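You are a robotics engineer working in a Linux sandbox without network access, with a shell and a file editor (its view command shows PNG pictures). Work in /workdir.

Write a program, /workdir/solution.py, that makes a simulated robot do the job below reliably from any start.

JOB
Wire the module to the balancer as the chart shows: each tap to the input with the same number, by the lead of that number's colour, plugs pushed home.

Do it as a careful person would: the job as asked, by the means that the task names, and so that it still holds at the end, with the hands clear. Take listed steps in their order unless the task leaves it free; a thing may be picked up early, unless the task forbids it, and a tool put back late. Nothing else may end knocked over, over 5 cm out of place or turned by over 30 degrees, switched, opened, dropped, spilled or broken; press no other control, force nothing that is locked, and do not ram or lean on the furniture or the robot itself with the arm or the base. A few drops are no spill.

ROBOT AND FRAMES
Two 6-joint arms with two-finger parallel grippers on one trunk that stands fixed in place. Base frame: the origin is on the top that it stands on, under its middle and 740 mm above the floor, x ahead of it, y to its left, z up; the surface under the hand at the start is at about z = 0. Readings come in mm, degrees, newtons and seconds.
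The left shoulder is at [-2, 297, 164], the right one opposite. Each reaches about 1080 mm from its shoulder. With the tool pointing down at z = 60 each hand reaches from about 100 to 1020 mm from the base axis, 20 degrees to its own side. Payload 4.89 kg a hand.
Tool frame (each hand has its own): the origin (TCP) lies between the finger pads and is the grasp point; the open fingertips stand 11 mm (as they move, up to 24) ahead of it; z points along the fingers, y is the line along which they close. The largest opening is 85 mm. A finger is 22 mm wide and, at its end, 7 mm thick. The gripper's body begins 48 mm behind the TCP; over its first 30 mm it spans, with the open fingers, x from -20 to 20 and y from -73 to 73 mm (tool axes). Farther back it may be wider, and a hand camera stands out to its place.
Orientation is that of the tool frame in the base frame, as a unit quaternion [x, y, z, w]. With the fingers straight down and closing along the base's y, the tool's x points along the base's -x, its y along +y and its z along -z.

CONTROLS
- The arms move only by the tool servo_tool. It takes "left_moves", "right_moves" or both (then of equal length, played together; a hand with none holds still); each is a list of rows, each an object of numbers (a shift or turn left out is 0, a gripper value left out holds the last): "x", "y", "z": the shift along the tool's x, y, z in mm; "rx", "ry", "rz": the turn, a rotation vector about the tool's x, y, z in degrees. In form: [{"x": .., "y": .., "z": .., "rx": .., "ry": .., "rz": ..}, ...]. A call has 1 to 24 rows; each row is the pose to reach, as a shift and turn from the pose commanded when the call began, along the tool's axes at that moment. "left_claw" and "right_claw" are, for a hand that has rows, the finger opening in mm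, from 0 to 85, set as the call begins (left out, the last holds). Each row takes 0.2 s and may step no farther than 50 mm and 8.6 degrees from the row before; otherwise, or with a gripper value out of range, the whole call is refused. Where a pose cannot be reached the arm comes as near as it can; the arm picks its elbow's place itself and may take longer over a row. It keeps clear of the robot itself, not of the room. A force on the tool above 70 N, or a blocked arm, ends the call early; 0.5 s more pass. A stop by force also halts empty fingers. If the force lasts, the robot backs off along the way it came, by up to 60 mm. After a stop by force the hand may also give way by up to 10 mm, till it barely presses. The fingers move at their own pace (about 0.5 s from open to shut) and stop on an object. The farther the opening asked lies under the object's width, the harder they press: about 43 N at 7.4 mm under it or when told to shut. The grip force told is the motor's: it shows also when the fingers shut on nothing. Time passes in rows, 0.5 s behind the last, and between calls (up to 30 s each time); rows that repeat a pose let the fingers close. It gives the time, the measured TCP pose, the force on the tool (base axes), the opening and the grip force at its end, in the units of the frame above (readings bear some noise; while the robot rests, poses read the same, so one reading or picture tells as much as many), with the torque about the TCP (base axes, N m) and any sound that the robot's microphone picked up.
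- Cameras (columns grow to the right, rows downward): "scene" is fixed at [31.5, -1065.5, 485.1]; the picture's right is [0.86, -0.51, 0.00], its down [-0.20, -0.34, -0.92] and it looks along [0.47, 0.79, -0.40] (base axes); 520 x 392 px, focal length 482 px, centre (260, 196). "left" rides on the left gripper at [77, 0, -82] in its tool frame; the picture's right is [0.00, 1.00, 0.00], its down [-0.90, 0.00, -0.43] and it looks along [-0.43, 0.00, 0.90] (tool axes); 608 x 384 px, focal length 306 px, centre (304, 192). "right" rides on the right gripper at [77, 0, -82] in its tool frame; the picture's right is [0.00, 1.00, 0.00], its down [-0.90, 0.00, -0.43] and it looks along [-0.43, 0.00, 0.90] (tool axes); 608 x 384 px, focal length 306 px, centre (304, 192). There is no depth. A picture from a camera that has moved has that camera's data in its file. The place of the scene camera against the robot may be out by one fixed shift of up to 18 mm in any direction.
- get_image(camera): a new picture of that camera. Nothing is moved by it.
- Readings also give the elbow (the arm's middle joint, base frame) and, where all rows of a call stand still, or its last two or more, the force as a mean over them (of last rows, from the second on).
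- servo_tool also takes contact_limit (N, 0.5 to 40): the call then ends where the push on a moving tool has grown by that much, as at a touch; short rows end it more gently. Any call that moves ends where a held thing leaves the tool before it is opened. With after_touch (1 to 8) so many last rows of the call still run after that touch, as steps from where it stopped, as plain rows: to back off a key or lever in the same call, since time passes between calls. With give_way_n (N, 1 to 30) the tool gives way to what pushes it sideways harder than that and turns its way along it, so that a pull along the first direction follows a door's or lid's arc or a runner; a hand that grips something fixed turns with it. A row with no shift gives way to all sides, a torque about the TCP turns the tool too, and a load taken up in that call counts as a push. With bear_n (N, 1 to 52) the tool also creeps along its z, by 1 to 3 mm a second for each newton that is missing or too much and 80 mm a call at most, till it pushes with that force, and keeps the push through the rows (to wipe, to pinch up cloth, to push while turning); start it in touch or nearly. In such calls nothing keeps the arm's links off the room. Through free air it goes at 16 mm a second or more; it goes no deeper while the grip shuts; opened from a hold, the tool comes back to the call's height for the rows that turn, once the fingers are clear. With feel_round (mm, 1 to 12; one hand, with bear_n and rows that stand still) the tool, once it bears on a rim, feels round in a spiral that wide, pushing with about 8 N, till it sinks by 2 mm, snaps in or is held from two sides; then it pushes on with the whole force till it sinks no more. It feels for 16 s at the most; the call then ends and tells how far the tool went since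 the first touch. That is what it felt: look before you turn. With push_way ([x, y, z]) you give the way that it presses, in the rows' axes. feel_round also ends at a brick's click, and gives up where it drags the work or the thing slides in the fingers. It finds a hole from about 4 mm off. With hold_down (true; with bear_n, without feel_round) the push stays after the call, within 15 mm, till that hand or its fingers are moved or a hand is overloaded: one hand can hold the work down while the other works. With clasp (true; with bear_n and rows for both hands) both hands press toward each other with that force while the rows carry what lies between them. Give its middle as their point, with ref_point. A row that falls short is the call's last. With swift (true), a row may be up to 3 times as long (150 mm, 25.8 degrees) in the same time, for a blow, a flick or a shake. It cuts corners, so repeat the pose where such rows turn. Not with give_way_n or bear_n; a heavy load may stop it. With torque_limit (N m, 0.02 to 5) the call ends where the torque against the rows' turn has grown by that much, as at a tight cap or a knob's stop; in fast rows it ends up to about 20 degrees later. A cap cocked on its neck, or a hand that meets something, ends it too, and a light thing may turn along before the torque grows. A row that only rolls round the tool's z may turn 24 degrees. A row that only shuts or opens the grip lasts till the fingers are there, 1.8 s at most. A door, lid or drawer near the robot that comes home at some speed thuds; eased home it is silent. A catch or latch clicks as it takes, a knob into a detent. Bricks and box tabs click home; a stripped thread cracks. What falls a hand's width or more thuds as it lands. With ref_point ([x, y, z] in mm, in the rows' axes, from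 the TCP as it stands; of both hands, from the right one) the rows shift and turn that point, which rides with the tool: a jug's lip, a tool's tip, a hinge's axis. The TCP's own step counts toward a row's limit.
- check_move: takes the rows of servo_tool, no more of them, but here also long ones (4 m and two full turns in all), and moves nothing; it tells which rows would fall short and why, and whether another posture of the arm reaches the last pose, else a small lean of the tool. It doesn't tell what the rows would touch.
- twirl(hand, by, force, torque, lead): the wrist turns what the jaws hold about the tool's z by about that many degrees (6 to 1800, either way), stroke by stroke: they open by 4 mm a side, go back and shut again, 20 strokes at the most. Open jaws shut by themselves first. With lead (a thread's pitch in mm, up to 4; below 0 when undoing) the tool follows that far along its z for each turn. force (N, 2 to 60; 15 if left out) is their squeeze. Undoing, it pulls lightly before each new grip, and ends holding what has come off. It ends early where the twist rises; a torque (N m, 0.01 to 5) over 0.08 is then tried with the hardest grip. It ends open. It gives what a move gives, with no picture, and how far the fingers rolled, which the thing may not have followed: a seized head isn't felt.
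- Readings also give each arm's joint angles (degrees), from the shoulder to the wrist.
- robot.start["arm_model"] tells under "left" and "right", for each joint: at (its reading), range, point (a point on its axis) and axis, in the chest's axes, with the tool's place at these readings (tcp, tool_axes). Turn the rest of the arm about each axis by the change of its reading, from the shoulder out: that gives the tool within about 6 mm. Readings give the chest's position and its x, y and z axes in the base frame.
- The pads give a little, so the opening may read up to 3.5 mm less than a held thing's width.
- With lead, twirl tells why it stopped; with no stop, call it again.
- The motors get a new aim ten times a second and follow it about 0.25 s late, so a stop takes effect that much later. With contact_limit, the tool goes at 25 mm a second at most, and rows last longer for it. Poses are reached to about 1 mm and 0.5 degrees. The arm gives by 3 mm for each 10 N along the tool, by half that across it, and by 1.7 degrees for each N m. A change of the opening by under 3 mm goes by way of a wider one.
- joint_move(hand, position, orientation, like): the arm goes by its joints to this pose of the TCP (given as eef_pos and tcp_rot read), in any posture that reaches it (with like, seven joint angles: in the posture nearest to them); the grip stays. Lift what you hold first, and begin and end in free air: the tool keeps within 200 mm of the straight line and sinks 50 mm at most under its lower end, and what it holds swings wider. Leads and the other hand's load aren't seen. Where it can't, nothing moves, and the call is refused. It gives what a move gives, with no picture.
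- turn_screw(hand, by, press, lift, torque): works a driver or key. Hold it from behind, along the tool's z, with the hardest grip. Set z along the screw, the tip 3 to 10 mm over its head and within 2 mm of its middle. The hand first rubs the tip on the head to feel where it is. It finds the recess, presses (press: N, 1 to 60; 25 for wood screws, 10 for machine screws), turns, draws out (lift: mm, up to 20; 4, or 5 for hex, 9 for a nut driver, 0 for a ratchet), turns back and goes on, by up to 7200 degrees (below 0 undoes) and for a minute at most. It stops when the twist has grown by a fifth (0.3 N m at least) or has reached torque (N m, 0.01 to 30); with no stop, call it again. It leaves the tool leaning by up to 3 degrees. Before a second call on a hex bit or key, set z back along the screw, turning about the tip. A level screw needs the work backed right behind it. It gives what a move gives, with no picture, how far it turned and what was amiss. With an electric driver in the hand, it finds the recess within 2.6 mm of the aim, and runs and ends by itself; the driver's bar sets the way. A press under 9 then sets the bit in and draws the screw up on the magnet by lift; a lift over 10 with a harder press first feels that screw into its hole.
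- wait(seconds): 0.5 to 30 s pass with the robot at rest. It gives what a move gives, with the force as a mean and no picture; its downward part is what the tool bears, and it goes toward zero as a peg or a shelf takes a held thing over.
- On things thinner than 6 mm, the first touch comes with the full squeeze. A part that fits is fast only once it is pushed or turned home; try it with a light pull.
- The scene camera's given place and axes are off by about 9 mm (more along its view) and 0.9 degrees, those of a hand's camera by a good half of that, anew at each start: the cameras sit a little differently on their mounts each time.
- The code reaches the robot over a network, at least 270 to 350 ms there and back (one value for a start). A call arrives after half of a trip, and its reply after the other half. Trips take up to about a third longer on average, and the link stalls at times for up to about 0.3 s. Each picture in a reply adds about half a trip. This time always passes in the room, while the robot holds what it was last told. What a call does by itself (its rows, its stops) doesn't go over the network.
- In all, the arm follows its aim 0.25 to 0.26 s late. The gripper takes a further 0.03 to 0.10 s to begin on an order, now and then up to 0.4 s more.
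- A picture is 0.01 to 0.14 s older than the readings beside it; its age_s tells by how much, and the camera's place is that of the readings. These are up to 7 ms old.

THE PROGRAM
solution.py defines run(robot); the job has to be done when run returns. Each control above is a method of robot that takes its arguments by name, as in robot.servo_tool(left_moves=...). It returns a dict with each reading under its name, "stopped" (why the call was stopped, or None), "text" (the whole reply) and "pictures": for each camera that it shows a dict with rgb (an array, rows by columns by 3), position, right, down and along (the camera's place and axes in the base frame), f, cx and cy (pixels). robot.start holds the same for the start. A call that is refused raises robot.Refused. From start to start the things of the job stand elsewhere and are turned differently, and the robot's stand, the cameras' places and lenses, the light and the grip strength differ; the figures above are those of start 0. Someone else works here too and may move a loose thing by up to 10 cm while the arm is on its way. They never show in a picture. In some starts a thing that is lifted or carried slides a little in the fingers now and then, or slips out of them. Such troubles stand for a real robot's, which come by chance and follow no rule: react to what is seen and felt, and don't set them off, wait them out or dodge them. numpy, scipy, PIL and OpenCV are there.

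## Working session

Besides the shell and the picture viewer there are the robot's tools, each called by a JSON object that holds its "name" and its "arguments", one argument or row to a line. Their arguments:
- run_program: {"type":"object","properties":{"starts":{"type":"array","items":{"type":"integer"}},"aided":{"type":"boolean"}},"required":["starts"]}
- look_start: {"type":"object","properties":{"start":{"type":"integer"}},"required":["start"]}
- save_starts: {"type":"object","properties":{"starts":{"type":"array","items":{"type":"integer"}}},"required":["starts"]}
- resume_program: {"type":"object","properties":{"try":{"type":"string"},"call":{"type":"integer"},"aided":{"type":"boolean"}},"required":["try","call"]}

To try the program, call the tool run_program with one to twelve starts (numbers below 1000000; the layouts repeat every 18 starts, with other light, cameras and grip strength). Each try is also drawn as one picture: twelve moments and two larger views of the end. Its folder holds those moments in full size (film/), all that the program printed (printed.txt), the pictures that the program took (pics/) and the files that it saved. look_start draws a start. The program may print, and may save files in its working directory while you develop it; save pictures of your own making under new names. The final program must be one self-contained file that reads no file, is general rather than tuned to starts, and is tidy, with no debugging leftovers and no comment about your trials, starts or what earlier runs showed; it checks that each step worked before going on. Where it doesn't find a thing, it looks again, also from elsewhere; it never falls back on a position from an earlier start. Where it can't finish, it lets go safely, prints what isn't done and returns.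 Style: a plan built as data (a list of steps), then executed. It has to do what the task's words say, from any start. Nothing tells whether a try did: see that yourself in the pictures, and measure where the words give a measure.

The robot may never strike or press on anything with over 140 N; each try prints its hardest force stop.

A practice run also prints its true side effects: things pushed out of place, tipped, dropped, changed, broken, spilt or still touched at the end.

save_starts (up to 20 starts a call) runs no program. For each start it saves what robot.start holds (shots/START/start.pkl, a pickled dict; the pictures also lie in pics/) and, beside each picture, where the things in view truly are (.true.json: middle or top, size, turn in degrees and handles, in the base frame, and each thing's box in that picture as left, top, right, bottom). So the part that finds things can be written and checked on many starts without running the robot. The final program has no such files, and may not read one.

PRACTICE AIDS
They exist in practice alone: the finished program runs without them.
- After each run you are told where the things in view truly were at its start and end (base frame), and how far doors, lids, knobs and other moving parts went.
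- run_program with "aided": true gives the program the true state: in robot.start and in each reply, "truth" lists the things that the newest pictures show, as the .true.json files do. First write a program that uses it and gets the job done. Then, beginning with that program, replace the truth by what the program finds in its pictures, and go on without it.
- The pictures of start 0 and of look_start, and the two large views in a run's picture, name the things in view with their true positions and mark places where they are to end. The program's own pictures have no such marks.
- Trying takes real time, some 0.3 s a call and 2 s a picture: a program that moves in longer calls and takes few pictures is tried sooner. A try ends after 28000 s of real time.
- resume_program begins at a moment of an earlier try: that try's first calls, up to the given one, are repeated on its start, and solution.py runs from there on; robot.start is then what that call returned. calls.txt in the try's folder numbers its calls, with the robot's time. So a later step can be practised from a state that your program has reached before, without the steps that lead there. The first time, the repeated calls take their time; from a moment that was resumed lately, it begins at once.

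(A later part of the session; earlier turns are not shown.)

```bash
cd /workdir; cat src/p1_body.py src/p2_*.py
```

```text
"""Wire the module to the balancer: eight leads, sixteen right-angle banana plugs.

A plug that stands is taken from above.  A plug that lies is taken by its pin and passed
in the air to the other hand, which then holds it pin-down.  A plug that cannot be taken
either way is first moved to a free place.  Lengths are in mm, poses are 4 x 4 matrices.
"""
import contextlib
import functools
import itertools
from collections import namedtuple

import cv2
import numpy as np
from scipy import ndimage
from scipy.optimize import least_squares, linear_sum_assignment
from scipy.spatial.transform import Rotation

HANDS = ("left", "right")
OTHER = {"left": "right", "right": "left"}
SIDE = {"left": 1.0, "right": -1.0}
UP = np.array([0.0, 0.0, 1.0])
DOWN = np.diag([-1.0, 1.0, -1.0])


class Trouble(Exception):
    """A step did not work out; the caller looks again and tries another way."""


class NoWay(Trouble):
    """A hand has no clear way to where it is wanted."""


# ---------------------------------------------------------------- poses

def pose(position=(0, 0, 0), axes=np.eye(3)):
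    T = np.eye(4)
    T[:3, :3], T[:3, 3] = axes, position
    return T


def turn(axis, degrees):
    return Rotation.from_rotvec(unit(axis) * degrees, degrees=True).as_matrix()


def unit(v):
    v = np.asarray(v, float)
    return v / (np.linalg.norm(v, axis=-1, keepdims=True) + 1e-12)


def frame(z, x):
    """Axes with the given z, and x as near to the given one as it can be."""
    z = unit(z)
    x = unit(x - z * np.dot(x, z))
    return np.column_stack([x, np.cross(z, x), z])


def inverse(T):
    return pose(-T[:3, :3].T @ T[:3, 3], T[:3, :3].T)


def carry(T, points):
    return np.asarray(points) @ T[:3, :3].T + T[:3, 3]


def shifted(T, by):
    return pose(T[:3, 3] + by, T[:3, :3])


def backed(T, by):
    return shifted(T, -by * T[:3, 2])


def jiggled(poses, spread, random):
    """Each pose shifted and turned at random along its own axes; the spread is in mm and degrees."""
    steps = random.normal(size=(len(poses), 6)) * spread * random.uniform(0.2, 1.3, (len(poses), 1))
    change = np.tile(np.eye(4), (len(poses), 1, 1))
    change[:, :3, :3], change[:, :3, 3] = Rotation.from_rotvec(steps[:, 3:], degrees=True).as_matrix(), steps[:, :3]
    return poses @ change


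def angle_between(A, B):
    return np.degrees(np.arccos(np.clip((np.sum(A[..., :3, :3] * B[..., :3, :3], axis=(-2, -1)) - 1) / 2, -1, 1)))


def distance(a, b):
    return float(np.linalg.norm(np.subtract(a, b)))


def dots(a, b):
    return np.sum(a * b, axis=-1)


class Box:
    """A solid box: the pose of its middle, its size, and the paints that parts of it could be taken for."""

    def __init__(self, T, size, paints=()):
        self.T, self.half, self.paints = T, np.asarray(size, float) / 2, paints

    def gap(self, points):
        """Signed distance of the points from the box."""
        return box_gap(np.abs((points - self.T[:3, 3]) @ self.T[:3, :3]) - self.half)

    def corners(self):
        return carry(self.T, np.array(list(itertools.product((-1, 1), repeat=3))) * self.half)

    def hit(self, eye, rays, swell=0.0):
        """How many ray lengths from the eye each ray meets the box (infinite if never), and on which face."""
        start, rays = (eye - self.T[:3, 3]) @ self.T[:3, :3], rays @ self.T[:3, :3] + 1e-9
        middle, spread = -start / rays, (self.half + swell) / np.abs(rays)
        enter, leave = (middle - spread).max(axis=-1), (middle + spread).min(axis=-1)
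        return np.where((enter < leave) & (enter > 0), enter, np.inf), (middle - spread).argmax(axis=-1)


def box_gap(beyond):
    """Signed distance from a box, given how far a point is beyond its faces along each axis."""
    return np.linalg.norm(np.maximum(beyond, 0), axis=-1) + np.minimum(beyond.max(axis=-1), 0)


# ---------------------------------------------------------------- the robot's body

SHOULDER = np.array([60.0, -420.0, 164.0])
UPPER_ARM, FOREARM, WRIST_ASIDE, WRIST_OUT, TOOL_LENGTH = 425.0, 392.0, 134.0, 100.0, 242.0
JOINT_LOW = np.array([-165, -90, 12, -60, 14, -172])
JOINT_HIGH = np.array([165, 105, 158, 265, 166, 172])
LINK_RADII = np.array([80, 68, 64, 50, 48, 48, 48, 50, 62, 62, 44, 42, 42, 42, 44, 44, 44, 44, 44, 42, 42])
FOOT_BALLS = 2
JOINT_SWEEP = np.array([10.0, 10.0, 7.0, 5.0, 4.5, 2.0])


def solve_arm(hand, poses):
    """Joint angles, how far they are within the arm's limits, and the middles of balls that cover its links."""
    poses = np.asarray(poses).reshape(-1, 4, 4)
    mirror = np.array([1.0, -SIDE[hand], 1.0])
    x, z, p = (poses[:, :3, k] * mirror for k in (0, 2, 3))
    wrist = p - TOOL_LENGTH * z - SHOULDER
    radius = np.hypot(wrist[:, 0], wrist[:, 1])
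    q1 = np.arctan2(wrist[:, 1], wrist[:, 0]) - np.arcsin(np.minimum(WRIST_ASIDE / radius, 1))
    out = np.column_stack([np.cos(q1), np.sin(q1), 0 * q1])
    aside = np.cross(UP, out)
    n = unit(np.cross(z, aside))
    end = wrist - WRIST_OUT * n - WRIST_ASIDE * aside
    far, high = dots(end, out), end[:, 2]
    bend = (far ** 2 + high ** 2 - UPPER_ARM ** 2 - FOREARM ** 2) / (2 * UPPER_ARM * FOREARM)
    q3 = np.arccos(np.clip(bend, -1, 1))
    q2 = np.arctan2(far, high) - np.arctan2(FOREARM * np.sin(q3), UPPER_ARM + FOREARM * np.cos(q3))
    q4 = q2 + q3 + np.arctan2(n[:, 2], dots(n, out))
    q5 = np.arccos(np.clip(dots(z, aside), -1, 1))
    q6 = np.arctan2(dots(np.cross(-n, x), z), dots(-n, x))
    q = np.degrees(np.column_stack([q1, q2, q3, q4, q5, q6]))
    slack = np.minimum(radius - WRIST_ASIDE - 25, 10 * np.minimum(q - JOINT_LOW, JOINT_HIGH - q).min(axis=1))
    elbow = UPPER_ARM * (np.sin(q2)[:, None] * out + np.cos(q2)[:, None] * UP)
    balls = [0 * out - 110 * UP, 0 * out]
    balls += [138 * aside + t * elbow for t in np.linspace(0, 1, 7)]
    balls += [elbow + t * (end - elbow) for t in np.linspace(0, 1, 6)]
    balls += [end - 20 * aside, end + 70 * aside, wrist - 115 * n, wrist - 15 * z, wrist + 40 * z, wrist + 85 * z]
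    return q, slack, (np.stack(balls, axis=1) + SHOULDER) * mirror


def place_tool(hand, joints):
    """The poses of the tool at these joint angles."""
    q1, q2, q3, q4, q5, q6 = np.radians(joints).T[..., None]
    out = np.hstack([np.cos(q1), np.sin(q1), 0 * q1])
    aside = np.cross(UP, out)
    n = np.cos(q4 - q2 - q3) * out + np.sin(q4 - q2 - q3) * UP
    z = np.cos(q5) * aside + np.sin(q5) * np.cross(aside, n)
    x = -np.cos(q6) * n - np.sin(q6) * np.cross(z, n)
    end = sum(length * (np.sin(q) * out + np.cos(q) * UP) for length, q in ((UPPER_ARM, q2), (FOREARM, q2 + q3)))
    p = SHOULDER + end + WRIST_OUT * n + WRIST_ASIDE * aside + TOOL_LENGTH * z
    x, z, p = (v * [1, -SIDE[hand], 1] for v in (x, z, p))
    poses = np.tile(np.eye(4), (len(p), 1, 1))
    poses[:, :3] = np.stack([x, np.cross(z, x), z, p], axis=2)
    return poses


def fingertip(opening):
    """How far the fingertips stand ahead of the TCP."""
    return 23.8 - 57.0 + np.sqrt(57.0 ** 2 - max(opening / 2 - 5, 0) ** 2)


@functools.cache
def hand_balls(opening):
    """Balls that cover the hand, as rows of x, y, z, radius in the tool frame; the fingers come first."""
    h, tip = opening / 2, fingertip(opening)
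    balls = []
    for s in (-1, 1):
        balls += [(x, s * (h + 3.2), tip - z, 3.2) for x in (-8, 0, 8) for z in (3.2, 12, 24)]
        balls += [(x, s * (h + 9), tip - z, 4.2) for x in (-4, 4) for z in (10, 22, 34)]
    for s in (-1, 1):
        balls += [(x, s * (h + y), tip - z, 10) for x in (-5, 5) for y, z in ((8, 46), (23, 51))]
        balls += [(0, s * (h / 2 + 38), -50, 15), (0, s * (h / 4 + 52), -72, 15), (0, s * (h / 2 + 10), -52, 20)]
    balls += [(0, -22, -82, 24), (0, 22, -82, 24), (0, 0, -128, 42), (-42, 0, -94, 20), (-42, 0, -114, 20),
              (81, 0, -101, 23), (53, 0, -116, 10)]
    return np.array(balls, float)


FINGER_BALLS = 30
COARSE_BALLS = np.r_[0:FINGER_BALLS:4, FINGER_BALLS:len(hand_balls(0))]


def finger_blocks(opening):
    """Middles and sizes of the blocks that make up the finger on the tool's +y side."""
    h, tip = opening / 2, fingertip(opening)
    spans = np.array([[[-11, h, tip - 38], [11, h + 6.5, tip]], [[-8, h, tip - 42], [8, h + 13, tip - 6]],
                      [[-15, h, tip - 62], [15, h + 33, tip - 42]], [[-20, -20, -150], [20, 70, tip - 62]]])
    return zip(spans.mean(axis=1), spans[:, 1] - spans[:, 0])


def hand_gap(points, opening):
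    """Distance of points (tool frame) from the fingers and their linkage."""
    folded = np.concatenate([np.abs(points[..., :2]), points[..., 2:]], axis=-1)
    return np.min([box_gap(np.abs(folded - middle) - size / 2) for middle, size in finger_blocks(opening)], axis=0)


Posture = namedtuple("Posture", "joints slack links hand radii")


def posture(hand, poses, opening):
    poses = np.asarray(poses).reshape(-1, 4, 4)
    joints, slack, links = solve_arm(hand, poses)
    balls = hand_balls(round(opening))
    placed = balls[:, :3] @ poses[:, :3, :3].transpose(0, 2, 1) + poses[:, None, :3, 3]
    return Posture(joints, slack, links, placed, balls[:, 3])


def ball_gap(a, radii_a, b, radii_b):
    """For each pose, the least distance between two sets of balls."""
    squares = dots(a, a)[:, :, None] + dots(b, b)[:, None, :] - 2 * a @ b.transpose(0, 2, 1)
    return (np.sqrt(np.maximum(squares, 0)) - radii_a[:, None] - radii_b).min(axis=(1, 2))


MAST = np.array([[10, 0, 35, 70], [-50, 0, 90, 60]] + [[-80 - 22 * k, 0, 160 + 70 * k, 45] for k in range(10)], float)


def self_gap(a):
    """How far the hand and wrist are from their own arm and from the mast, beyond what they must keep."""
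    ends = np.concatenate([a.hand[:, 3::6], a.hand[:, -7:], a.links[:, -6:]], axis=1)
    radii = np.concatenate([a.radii[3::6], a.radii[-7:], LINK_RADII[-6:]])
    own = ball_gap(ends, radii, a.links[:, :7], LINK_RADII[:7]) - 22
    forearm = ball_gap(a.hand[:, -7:], a.radii[-7:], a.links[:, 9:14], LINK_RADII[9:14]) - 12
    body = np.concatenate([ends, a.links[:, FOOT_BALLS:-6]], axis=1)
    mast = ball_gap(body, np.concatenate([radii, LINK_RADII[FOOT_BALLS:-6]]), MAST[None, :, :3], MAST[:, 3]) - 15
    return np.minimum(np.minimum(own, forearm), mast)


def hands_gap(a, b):
    """How far two hands are from each other, beyond what they must keep; fingers may meet."""
    n = FINGER_BALLS
    return np.minimum(ball_gap(a.hand[:, n:], a.radii[n:], b.hand, b.radii),
                      ball_gap(a.hand[:, :n], a.radii[:n], b.hand[:, n:], b.radii[n:])) - 6


def arms_gap(a, b):
    """How far two arms are from each other, beyond what they must keep."""
    return np.min([hands_gap(a, b), ball_gap(a.links, LINK_RADII, b.links, LINK_RADII) - 30,
                   ball_gap(a.links, LINK_RADII, b.hand[:, COARSE_BALLS], b.radii[COARSE_BALLS]) - 25,
                   ball_gap(a.hand[:, COARSE_BALLS], a.radii[COARSE_BALLS], b.links, LINK_RADII) - 25], axis=0)


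def room_gap(a, solids, margin):
    """How far an arm is from the bench and the solids, beyond the margin (links keep more)."""
    middles = np.concatenate([a.hand, a.links[:, FOOT_BALLS + 1:]], axis=1)
    radii = np.concatenate([a.radii, LINK_RADII[FOOT_BALLS + 1:] + 15])
    radii = radii + np.reshape(margin, (-1, 1)) * (np.arange(len(radii)) < len(a.radii))
    gap = (middles[..., 2] - radii).min(axis=1)
    for solid in solids:
        gap = np.minimum(gap, (solid.gap(middles) - radii).min(axis=1))
    return gap


# ---------------------------------------------------------------- moving

STEP_MM, STEP_DEGREES = 46.0, 8.3
SWIFT_MM, SWIFT_DEGREES = 75.0, 17.0
LEASH, CARRY_LIMIT = 335.0, 9.0
PARKING = {hand: [pose([x, SIDE[hand] * y, z], DOWN) for x, y, z in
                  ((400, 370, 380), (400, 520, 380), (430, 220, 400), (370, 380, 580), (330, 660, 560), (200, 200, 580),
                   (130, 760, 480))]
           for hand in HANDS}
Load = namedtuple("Load", "clearance anchor leash")


def straight(A, B, step=STEP_MM):
    """Poses on the straight line from A (left out) to B."""
    count = int(max(distance(A[:3, 3], B[:3, 3]) / step, angle_between(A, B) / STEP_DEGREES)) + 1
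    swing = Rotation.from_matrix(A[:3, :3].T @ B[:3, :3]).as_rotvec()
    return [pose(A[:3, 3] + t * (B[:3, 3] - A[:3, 3]), A[:3, :3] @ Rotation.from_rotvec(t * swing).as_matrix())
            for t in np.arange(1, count + 1) / count]


def sweep(a, b):
    """Roughly how far the hand moves between two sets of joint angles."""
    return np.linalg.norm((a - b) * JOINT_SWEEP, axis=-1)


def joint_line(a, b, step=22.0):
    return np.linspace(a, b, int(sweep(a, b) / step) + 2)[1:]


def joint_path(hand, a, b, step, degrees):
    """Poses of the tool, at most so far apart, as the joints turn evenly from a (left out) to b."""
    poses = place_tool(hand, np.linspace(a, b, 21))
    longest = max(np.linalg.norm(np.diff(poses[:, :3, 3], axis=0), axis=1).max() / step,
                  angle_between(poses[1:], poses[:-1]).max() / degrees)
    return list(place_tool(hand, np.linspace(a, b, int(20 * longest) + 2)[1:]))


def explore(start, goal, allowed, patience, random):
    """Joint angles that lead from start to goal in allowed lines, found by growing a tree from each; or None."""
    trees = [[[start]], [[goal]]]
    for count in range(patience):
        branches, own = {}, count % 2
        target = trees[own][random.integers(len(trees[own]))][-1]
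        target = target + random.normal(size=6) * random.choice([25, 60, 130, 260]) / JOINT_SWEEP
        for k in (own, 1 - own):
            branch = trees[k][sweep(np.array([branch[-1] for branch in trees[k]]), target).argmin()]
            line = joint_line(branch[-1], target)
            free = np.cumprod(allowed(line)).sum()
            if free == len(line) or free > 2:
                target = line[-1] if free == len(line) else line[free - 2]
                branches[k] = branch + [target]
                trees[k].append(branches[k])
            if k not in branches:
                break
        else:
            if free == len(line):
                stops = branches[0] + branches[1][-2::-1]
                kept = [0]
                while kept[-1] < len(stops) - 1:
                    kept.append(next(k for k in range(len(stops) - 1, 0, -1)
                                     if k == kept[-1] + 1 or allowed(joint_line(stops[kept[-1]], stops[k])).all()))
                return [stops[k] for k in kept]
    return None


class Rig:
    """The two arms: their readings, and moves that keep clear of the room and of each other."""

    def __init__(self, robot):
        self.robot = robot
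        self.solids, self.loose, self.aside, self.loads, self.mat = [], [], {}, {}, {}
        self.at, self.opening, self.force = {}, {}, {}
        self.heard, self.stopped, self.random = [], None, np.random.default_rng(0)
        self.mount = {hand: (np.eye(4), np.zeros(3)) for hand in HANDS}
        self.read(robot.start)
        self.aim = dict(self.at)

    def read(self, reply):
        for hand in HANDS:
            axes = Rotation.from_quat(reply[hand + "_tcp_rot"]).as_matrix()
            self.at[hand] = pose(reply[hand + "_eef_pos"] + self.mount[hand][1], axes)
            self.opening[hand] = reply[hand + "_grip_width"]
            self.force[hand] = np.array(reply[hand + "_wrist_force"])

    def adopt(self, mounts):
        """Take over each camera's place on its hand and each arm's shift against the bench."""
        for hand in HANDS:
            change = mounts[hand][1] - self.mount[hand][1]
            self.at[hand], self.aim[hand] = shifted(self.at[hand], change), shifted(self.aim[hand], change)
        self.mount = mounts

    def times_heard(self, sound):
        return sum(line.count(sound) for line in self.heard)

    def picture(self, hand):
        return View(hand, self.robot.get_image(camera=hand)["pictures"][hand], self)

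    def play(self, paths, claws=None, **options):
        """Run the hands along their lists of poses.  True if they came to the ends."""
        count = max(len(path) for path in paths.values())
        paths = {hand: list(path) + [path[-1]] * (count - len(path)) for hand, path in paths.items()}
        arguments = {hand + "_claw": float(opening) for hand, opening in (claws or {}).items()}
        first = 0
        while first < count:
            last = first + 1
            while last < min(count, first + 24) and all(
                    angle_between(self.aim[hand], path[last]) < 165 for hand, path in paths.items()):
                last += 1
            for hand, path in paths.items():
                arguments[hand + "_moves"] = [self.row(inverse(self.aim[hand]) @ T) for T in path[first:last]]
            try:
                reply = self.robot.servo_tool(**arguments, **options)
            except self.robot.Refused as refusal:
                raise Trouble(f"a move was refused: {refusal}")
            self.read(reply)
            self.heard += [line for line in reply["text"].splitlines() if line.startswith("heard")]
            self.stopped = reply["stopped"]
            arrived = self.stopped is None
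            for hand, path in paths.items():
                at, goal = self.at[hand], path[last - 1]
                off = max(distance(at[:3, 3], goal[:3, 3]) - 0.5 * np.linalg.norm(self.force[hand]), 3 * angle_between(at, goal))
                arrived &= off < 14
                if self.stopped and angle_between(self.aim[hand], goal) < 1 and angle_between(at, goal) < 2:
                    self.aim[hand] = pose(at[:3, 3], goal[:3, :3])
                else:
                    short = off > 4 or f"{hand} hand out of reach" in reply["text"]
                    self.aim[hand] = at if self.stopped or short or "bear_n" in options else goal
            if not arrived:
                return False
            arguments, first = {}, last
        return True

    @staticmethod
    def row(T):
        values = np.concatenate([T[:3, 3], Rotation.from_matrix(T[:3, :3]).as_rotvec(degrees=True)])
        return dict(zip(("x", "y", "z", "rx", "ry", "rz"), map(float, values)))

    def line(self, hand, goal, step=STEP_MM, **options):
        return self.play({hand: straight(self.aim[hand], goal, step)}, **options)

    def settle(self, hand, goal, tolerance, limit):
        """Go to the goal and nudge the hand till its readings agree.  False if it touched something."""
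        if not self.line(hand, goal, contact_limit=limit):
            return False
        for _ in range(5):
            error = carry(goal, [0, 0, 35]) - carry(self.at[hand], [0, 0, 35])
            if np.linalg.norm(error - 0.6 * goal[:3, 2] * (error @ goal[:3, 2])) < tolerance:
                break
            if not self.line(hand, shifted(self.aim[hand], 0.65 * error), contact_limit=limit):
                return False
        return True

    def claw(self, hand, opening):
        self.play({hand: [self.aim[hand]]}, {hand: opening})
        return self.opening[hand]

    def furnish(self, solids, loose):
        """Take note of what the arms must not touch, and of the spaces where loose leads and plugs may be."""
        self.solids, self.loose = solids, loose
        for hand in HANDS:
            parked = [posture(hand, T, 85) for T in PARKING[hand][3:6]]
            self.aside[hand] = [arm for arm in parked if room_gap(arm, solids, 8)[0] > 0]

    def gap(self, hand, poses, opening, margin=8.0, other=None):
        """For each pose, the room to spare; the other arm stands as given, or else makes way as best it can."""
        own = posture(hand, poses, opening)
        apart = np.max([arms_gap(own, arm) for arm in ([other] if other else self.aside[OTHER[hand]])], axis=0)
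        return np.min([room_gap(own, self.solids, margin), self_gap(own), apart, own.slack], axis=0)

    def headroom(self, hand, poses, opening):
        """For each pose, how far the hand is above the space where loose leads and plugs may be."""
        own = posture(hand, poses, opening)
        return np.min([(space.gap(own.hand) - own.radii).min(axis=1) for space in self.loose], axis=0)

    def standing(self, hand):
        return posture(hand, self.aim[hand], self.opening[hand])

    def corridor(self, hand, goal, opening):
        """A test of joint angles on the way to the goal: clear of all things, above the loose leads except at
        the ends, and within reach of a held lead's other end."""
        other, load = self.standing(OTHER[hand]), self.loads.get(hand, Load(0.0, None, 0.0))
        ends = np.array([self.aim[hand], goal])
        end_joints, end_headroom = solve_arm(hand, ends)[0], self.headroom(hand, ends, opening)
        cramped = min(self.gap(hand, ends[0], opening, -2, other)[0] - 1.5, 0)

        def allowed(joints):
            poses, away = place_tool(hand, joints), sweep(joints[:, None], end_joints)
            good = self.gap(hand, poses, opening, np.minimum(0.1 * away.min(axis=1) - 2, 8), other) >= cramped * (away[:, 0] < 200)
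            aside = np.linalg.norm(poses[:, None, :2, 3] - ends[:, :2, 3], axis=2)
            good &= self.headroom(hand, poses, opening) > np.minimum((end_headroom + 1.5 * aside - 12).min(axis=1), load.clearance - 6)
            if load.anchor is not None:
                leash = max(load.leash, distance(ends[0, :3, 3], load.anchor) + 15)
                good &= np.linalg.norm(poses[:, :3, 3] - load.anchor, axis=1) < leash
            return good

        return allowed

    def route(self, hand, goal, opening, patience):
        """A clear path to the goal: up, across and down if that will do, or else any that can be found."""
        allowed, clearance = self.corridor(hand, goal, opening), self.loads[hand].clearance if hand in self.loads else 0
        first, last = solve_arm(hand, [self.aim[hand], goal])[0]
        if not allowed(last[None])[0] or distance(place_tool(hand, last[None])[0], goal) > 0.1:
            return None
        ends = []
        for T in (self.aim[hand], goal):
            raised = [shifted(T, UP * by) for by in range(0, 260, 10)]
            ends.append(raised[np.argmax(self.headroom(hand, raised, opening) > clearance + 2)])
        top = max(T[2, 3] for T in ends)
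        for way in [ends] + [[shifted(T, UP * (top + rise - T[2, 3])) for T in ends] for rise in (0, 30, 80)]:
            stops = [first, *solve_arm(hand, way)[0], last]
            if allowed(np.vstack([joint_line(a, b) for a, b in itertools.pairwise(stops)])).all():
                break
        else:
            stops = explore(first, last, allowed, patience, self.random)
        if stops is None:
            return None
        steps = (STEP_MM, STEP_DEGREES) if hand in self.loads else (SWIFT_MM, SWIFT_DEGREES)
        legs = [joint_path(hand, a, b, *steps) for a, b in itertools.pairwise(stops) if sweep(a, b) > 0.01] or [[goal]]
        return [T for leg in legs for T in leg + leg[-1:] * (hand not in self.loads)]

    def go(self, hand, goal, patience, claw=None):
        """Go to the goal if there is a route: swiftly with an empty hand, feeling for a caught lead with a full one."""
        early = claw is not None and claw < self.opening[hand] + 2
        path = self.route(hand, goal, claw if early else self.opening[hand], patience)
        if path is None:
            return False
        manner = {"contact_limit": CARRY_LIMIT} if hand in self.loads else {"swift": True}
        arrived = self.play({hand: path}, {hand: claw} if early else None, **manner)
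        if self.stopped:
            raise Trouble(f"the {hand} hand was stopped on its way")
        if arrived and claw is not None and not early:
            self.claw(hand, claw)
        return arrived

    def travel(self, hand, goal, claw=None):
        """Take the hand to the goal; the other hand, if it is empty, makes way."""
        other = OTHER[hand]
        fixed = self.standing(other) if other in self.loads else None
        if self.gap(hand, goal, self.opening[hand] if claw is None else claw, -2, fixed)[0] > 0:
            for patience in (0, 100, 250):
                if patience > 100 and not self.loads:
                    self.park(hand, [self.aim[other]])
                if patience and fixed is None:
                    line = joint_line(*solve_arm(hand, [self.aim[hand], goal])[0], 120)
                    self.park(other, [*place_tool(hand, line), shifted(goal, UP * 80)])
                if self.go(hand, goal, patience, claw):
                    return
        raise NoWay(f"the {hand} hand finds no clear way")

    def park(self, hand, wanted):
        """Take an empty hand well away from the poses that are wanted for the other one."""
        other = posture(OTHER[hand], wanted, 85)
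        places = [self.aim[hand]] + [T for T in PARKING[hand] if self.gap(hand, T, 85)[0] > 0]
        merit = np.array([min(arms_gap(posture(hand, T, 85), other).min(), 120)
                          - 0.04 * distance(T[:3, 3], self.aim[hand][:3, 3]) for T in places])
        for k in itertools.takewhile(lambda k: k > 0, np.argsort(-merit)[:4]):
            if self.go(hand, places[k], 80):
                return
```

```bash
cd /workdir; cat src/p3_*.py src/p4_*.py
```

```text
# ---------------------------------------------------------------- pictures

MAT_PAINT = np.array([0.80, 1.0, 1.155])
CAMERA_IN_TOOL = pose([77, 0, -82], frame([-0.43, 0, 0.90], np.array([0.0, 1.0, 0.0])))


class View:
    """A picture of a hand camera, with the camera's pose as told and as corrected."""

    def __init__(self, hand, picture, rig):
        self.hand, self.rgb, self.f = hand, np.asarray(picture["rgb"]), picture["f"]
        self.middle = np.array([picture["cx"], picture["cy"]]) - 0.5
        axes = np.column_stack([picture["right"], picture["down"], picture["along"]])
        self.told = pose(picture["position"], Rotation.from_matrix(axes).as_matrix())
        self.tools = {h: (rig.at[h], rig.opening[h]) for h in HANDS}
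        self.mat = rig.mat.get(hand, np.median(self.rgb[:240:4, ::4], axis=(0, 1)))
        self.correct(*rig.mount[hand])

    def correct(self, mount, shift):
        self.T = self.told @ mount
        self.move(shift)

    def move(self, by):
        self.T = shifted(self.T, by)
        self.eye = self.T[:3, 3]

    def depth(self, points):
        return (points - self.eye) @ self.T[:3, 2]

    def project(self, points):
        local = (points - self.eye) @ self.T[:3, :3]
        return local[..., :2] / np.maximum(local[..., 2:], 1.0) * self.f + self.middle

    def rays(self, pixels):
        flat = (np.asarray(pixels) - self.middle) / self.f
        return unit(np.concatenate([flat, np.ones_like(flat[..., :1])], axis=-1) @ self.T[:3, :3].T)

    def on_level(self, pixels, z):
        rays = self.rays(pixels)
        return self.eye + rays * (z - self.eye[2]) / np.minimum(rays[..., 2:], -1e-3)

    @staticmethod
    def sample(image, pixels):
        columns, rows = (np.clip(pixels[..., k] + 0.5, 0, image.shape[1 - k] - 1).astype(np.intp) for k in (0, 1))
        return image[rows, columns]

    def sees(self, points, slack=2.0):
        """Which points are in the picture and not behind anything known."""
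        pixels, depth = self.project(points), self.depth(points)
        return self.inside(pixels) & (depth > 20) & (depth < self.sample(self.known_depth, pixels) + slack)

    def inside(self, pixels, border=0):
        size = np.array(self.rgb.shape[1::-1])
        return np.all((pixels >= border) & (pixels <= size - 1 - border), axis=-1)


def looking(eye, lean=0.0, yaw=0.0):
    """The tool pose that puts the camera at the eye; at lean 0 the camera looks straight down."""
    axes = turn(UP, yaw) @ turn([0, 1, 0], 25.5 - lean) @ DOWN
    return pose(eye - axes @ CAMERA_IN_TOOL[:3, 3], axes)


# ---------------------------------------------------------------- sockets

PITCH, RING = 31.0, 14.0
SOCKET_TOP = {"module": 100.0, "balancer": 55.0}


def socket_places(row, top):
    """The eight sockets of a row (x, y, yaw); number 1 is at the left end."""
    along = np.array([-np.sin(row[2]), np.cos(row[2]), 0])
    return np.array([row[0], row[1], top]) + np.outer(3.5 - np.arange(8), along) * PITCH


def find_rings(view):
    """Middles and diameters, in pixels, of the gold rings in a picture."""
    image = (view.rgb * (MAT_PAINT / view.mat)).astype(np.float32)
    gold = cv2.GaussianBlur(image[..., 0] - 0.7 * image[..., 2], (0, 0), 0.6)
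    mask = (cv2.morphologyEx(gold, cv2.MORPH_TOPHAT, np.ones((55, 55), np.uint8)) > 0.3).astype(np.uint8)
    rings = []
    for contour in cv2.findContours(mask, cv2.RETR_EXTERNAL, cv2.CHAIN_APPROX_NONE)[0]:
        left, top, width, height = cv2.boundingRect(contour)
        if not 14 <= len(contour) <= 190 or not view.inside(np.array([[left, top], [left + width, top + height]]), 5).all():
            continue
        _, (short, long), _ = cv2.fitEllipse(contour)
        if not short > 0.5 * long or abs(cv2.contourArea(contour) / (np.pi * short * long / 4) - 1) > 0.08:
            continue
        window = np.s_[top - 4:top + height + 4, left - 4:left + width + 4]
        fill = cv2.drawContours(np.zeros_like(mask[window]), [contour - [left - 4, top - 4]], -1, 1, -1)
        near, far = (cv2.dilate(fill, np.ones((k, k), np.uint8)) for k in (5, 7))
        ground, level = np.median(gold[window][far > near]), np.median(gold[window][(fill & mask[window]) > 0])
        weight = np.clip(((gold[window] - ground) / max(level - ground, 0.1) - 0.2) / 0.6, 0, 1) * near
        weight[cv2.erode(fill, np.ones((3, 3), np.uint8)) > 0] = 1
        m = cv2.moments(weight.astype(np.float32))
        middle = np.array([m["m10"], m["m01"]]) / m["m00"]
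        red = image[window][..., 0]
        if view.sample(red, middle) < 0.9 * np.percentile(red[fill > 0], 75):
            rings.append((*(middle + [left - 4, top - 4]), np.sqrt(4 * m["m00"] / np.pi)))
    return np.array(rings).reshape(-1, 3)


def rings_on_level(view, top):
    """Where the rings of a picture lie if they are at this height; only those whose size fits."""
    rings = find_rings(view)
    places = view.on_level(rings[:, :2], top)
    slant = np.abs(view.rays(rings[:, :2])[:, 2]) * np.linalg.norm(places - view.eye, axis=1) / view.depth(places)
    size = rings[:, 2] * view.depth(places) / view.f / np.sqrt(slant)
    keep = np.abs(size / RING - 1) < 0.25
    return rings[keep, :2], places[keep]


def find_row(views, name, tolerance=6.0):
    """The row of eight sockets of the module or the balancer as (x, y, yaw), or None unless both ends are seen."""
    top = SOCKET_TOP[name]
    spots = []
    for view in views:
        pixels, places = rings_on_level(view, top)
        beside = view.project(places + [0, PITCH / 2, 0])
        keep = view.inside(beside)
        colour = (view.sample(view.rgb, beside[keep]) + 1.0) / view.mat
        teal = colour[:, 0] / colour[:, 1] < 1.12
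        spots += list(places[keep][teal == (name == "balancer"), :2])
    spots, best = np.array(spots), (5.0, None)
    for a, b in itertools.permutations(spots, 2):
        length = distance(a, b)
        if abs(length / (7 * PITCH) - 1) < 0.05 and a[1] - b[1] > 0.6 * length:
            row = np.append((a + b) / 2, np.arctan2(b[0] - a[0], a[1] - b[1]))
            between_ends = a + np.outer(np.arange(8) / 7, b - a)
            misses = np.linalg.norm(between_ends[:, None] - spots, axis=2).min(axis=1)
            score = np.maximum(1 - (misses / tolerance) ** 2, 0).sum()
            if score > best[0]:
                best = (score, row)
    return best[1]


def small_pose(values):
    return pose(values[:3], Rotation.from_rotvec(values[3:6], degrees=True).as_matrix())


def calibrate(views, rows):
    """Fit the camera mounts, the arms' shifts and both rows to the rings seen.  Gives them and the misfit in pixels."""
    values = np.concatenate([np.zeros(15)] + [rows[name] for name in SOCKET_TOP])
    doubt = np.array([6, 6, 8, 0.7, 0.7, 0.7] * 2 + [2, 2, 2]) * 4
    rings = [find_rings(view)[:, :2] for view in views]

    def unpack(values):
        mounts = {hand: (small_pose(values[6 * k:]), values[12:15] * SIDE[hand]) for k, hand in enumerate(HANDS)}
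        return mounts, dict(zip(SOCKET_TOP, values[15:].reshape(2, 3)))

    def expected(values):
        mounts, rows = unpack(values)
        places = np.vstack([socket_places(row, SOCKET_TOP[name]) for name, row in rows.items()])
        for view in views:
            view.correct(*mounts[view.hand])
        return [view.project(places) for view in views], [view.f / view.depth(places) for view in views]

    for reach in (14.0, 6.0, 2.0):
        pairs = []
        for seen, pixels, scale in zip(rings, *expected(values)):
            apart = np.linalg.norm(seen[:, None] - pixels, axis=2) / scale
            near = apart.min(axis=1) < reach
            pairs.append((seen[near], apart.argmin(axis=1)[near]))

        def misfit(values):
            errors = [(pixels[index] - seen).ravel() for (seen, index), pixels in zip(pairs, expected(values)[0])]
            return np.concatenate(errors + [values[:15] / doubt])

        fit = least_squares(misfit, values, loss="soft_l1", f_scale=0.4, x_scale="jac", ftol=1e-4)
        values = fit.x
    expected(values)
    counts = [sum(len(seen) for view, (seen, _) in zip(views, pairs) if view.hand == hand) for hand in HANDS]
    return (*unpack(values), np.sqrt(np.mean(fit.fun[:-15] ** 2)) if min(counts) >= 24 else np.inf)


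# ---------------------------------------------------------------- colours

PAINTS = {"black": (0.32, 0.32, 0.34), "brown": (0.80, 0.50, 0.34), "red": (1.36, 0.28, 0.28),
          "orange": (1.80, 0.90, 0.36), "yellow": (1.82, 1.54, 0.38), "green": (0.36, 1.00, 0.55),
          "blue": (0.36, 0.62, 1.27), "white": (1.62, 1.62, 1.62), "gold": (1.36, 1.10, 0.48)}
PAINT_INDEX = {name: k for k, name in enumerate(PAINTS)}
COLOURS = tuple(PAINTS)[:8]
BACKDROP = len(PAINTS)


def paint_table(mat):
    """For a camera that shows the mat in this colour: how likely each paint is to show as each RGB value."""
    random, count = np.random.default_rng(0), 60000
    tables = []
    for paint in PAINTS.values():
        shade, gloss = random.triangular(0.3, 0.85, 1.7, (count, 1)), random.exponential(0.13, (count, 1))
        cover = np.minimum(random.uniform(0.5, 2.5, (count, 1)), 1)
        blend = cover * (np.multiply(paint, shade) + gloss) + (1 - cover) * MAT_PAINT * random.normal(0.95, 0.15, (count, 1))
        rgb = blend * mat / MAT_PAINT * random.normal(1, 0.025, (count, 3))
        cells = np.ravel_multi_index(np.clip(rgb, 0, 255).astype(int).T >> 2, (64,) * 3)
        counts = np.bincount(cells, minlength=64 ** 3).reshape((64,) * 3).astype(np.float32)
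        tables.append(ndimage.gaussian_filter(counts, 1.0).ravel() / (count * 64))
    return np.minimum(np.stack(tables, axis=1), 6e-5)


def paint_likelihoods(table, rgb):
    cells = (rgb >> 2).astype(np.int32)
    return table[(cells[..., 0] * 64 + cells[..., 1]) * 64 + cells[..., 2]]


def surface_likelihood(rgb, usual, seen, reach, evenness):
    """How likely a plain surface is to show as each pixel, whether lit like its surroundings or in shadow."""
    along = rgb @ unit(usual).astype(np.float32)
    spread = 2.2 + 0.009 * along
    off = np.maximum(dots(rgb, rgb) - along ** 2, 0) / spread ** 2
    length = np.linalg.norm(usual) + 1
    plain = (seen & (off < 12) & (along > 0.5 * length)).astype(np.float32)
    local = (cv2.blur(along * plain, (reach, reach)) + 0.02 * length) / (cv2.blur(plain, (reach, reach)) + 0.02)
    light = along / local
    share = np.exp(-0.5 * ((light - 1) / evenness) ** 2) / (2.5 * evenness) + np.clip(4 * light - 1.5, 0, 1) * (light < 1)
    return (1 + off / 8) ** -5 / (2 * np.pi * spread ** 2) * share / local


def robot_solids(view):
    """Boxes for the parts of the robot that the camera may see."""
    solids = []
    for hand, (T, opening) in view.tools.items():
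        blocks = list(finger_blocks(opening))[:3 if hand == view.hand else 4]
        blocks += [(middle * [1, -1, 1], size) for middle, size in blocks]
        solids += [Box(T @ pose(middle), size, ("black",)) for middle, size in blocks]
        links = zip(solve_arm(hand, T)[2][0], LINK_RADII)
        solids += [Box(pose(middle), [1.7 * radius] * 3, COLOURS) for middle, radius in links
                   if distance(middle, view.eye) > 2.5 * radius]
        if hand != view.hand:
            solids.append(Box(T @ pose([25, 0, -105]), [160, 60, 50], ("black", "white")))
    return solids


def render(view, solids):
    """At half size: each pixel's depth, and the face seen there as 3 * solid + axis, or -1 for the mat."""
    rows, columns = np.array(view.rgb.shape[:2]) // 2
    pixels = np.dstack(np.meshgrid(np.arange(columns), np.arange(rows))) * 2 + 0.5
    rays = view.rays(pixels)
    rays /= (rays @ view.T[:3, 2])[..., None]
    depth, faces = np.full((rows, columns), np.inf, np.float32), np.full((rows, columns), -1, np.int16)
    for k, solid in enumerate(solids):
        corners = solid.corners()
        if view.depth(corners).max() > 1:
            low, high = (np.clip(f(view.project(corners), axis=0) / 2 + pad, 0, [columns, rows]).astype(int)
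                         for f, pad in ((np.min, -4), (np.max, 5)))
            window = np.s_[low[1]:high[1], low[0]:high[0]]
            reach, axis = solid.hit(view.eye, rays[window], 0.7)
            nearer = reach < depth[window]
            depth[window][nearer], faces[window][nearer] = reach[nearer], 3 * k + axis[nearer]
    return depth, faces


def interpret(view, solids, table):
    """Give the view its depth of known things and, for each pixel, the shares of the paints and of the backdrop."""
    solids = list(solids) + robot_solids(view)
    depth, faces = (cv2.resize(image, view.rgb.shape[1::-1], interpolation=cv2.INTER_NEAREST)
                    for image in render(view, solids))
    rgb = cv2.GaussianBlur(view.rgb, (0, 0), 0.6)
    paints = paint_likelihoods(table, rgb)
    rgb = rgb.astype(np.float32)
    on_mat = faces < 0
    mat = np.median(rgb[on_mat][::7], axis=0) if on_mat.mean() > 0.3 else view.mat
    backdrop = surface_likelihood(rgb, mat, on_mat, 61, 0.14)
    for face, window in enumerate(ndimage.find_objects(faces + 1)):
        if window is not None:
            seen = faces[window] == face
            reach = int(np.clip(36 * view.f / np.median(depth[window][seen]), 9, 99)) | 1
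            plain = surface_likelihood(rgb[window], np.median(rgb[window][seen], axis=0), seen, reach, 0.055)
            alike = paints[window][..., [PAINT_INDEX[name] for name in solids[face // 3].paints]].sum(axis=2)
            backdrop[window][seen] = (0.3 * backdrop[window] + 0.8 * alike + plain)[seen]
    shares = np.dstack([paints, backdrop])
    view.shares = (255 * shares / (shares.sum(axis=2, keepdims=True) + 2e-8)).astype(np.uint8)
    view.known_depth = depth


def evidence(view, paint):
    """For each pixel, from 1 if it shows this paint to -1 if it shows the backdrop; near 0 where it cannot be told."""
    own, backdrop = (view.shares[..., k] / np.float32(255) for k in (PAINT_INDEX[paint], BACKDROP))
    value = own - backdrop - 0.3 * (1 - own - backdrop)
    return np.where(np.isfinite(view.known_depth) & (own > 0.03), np.maximum(value, np.float32(-0.1)), value)
```

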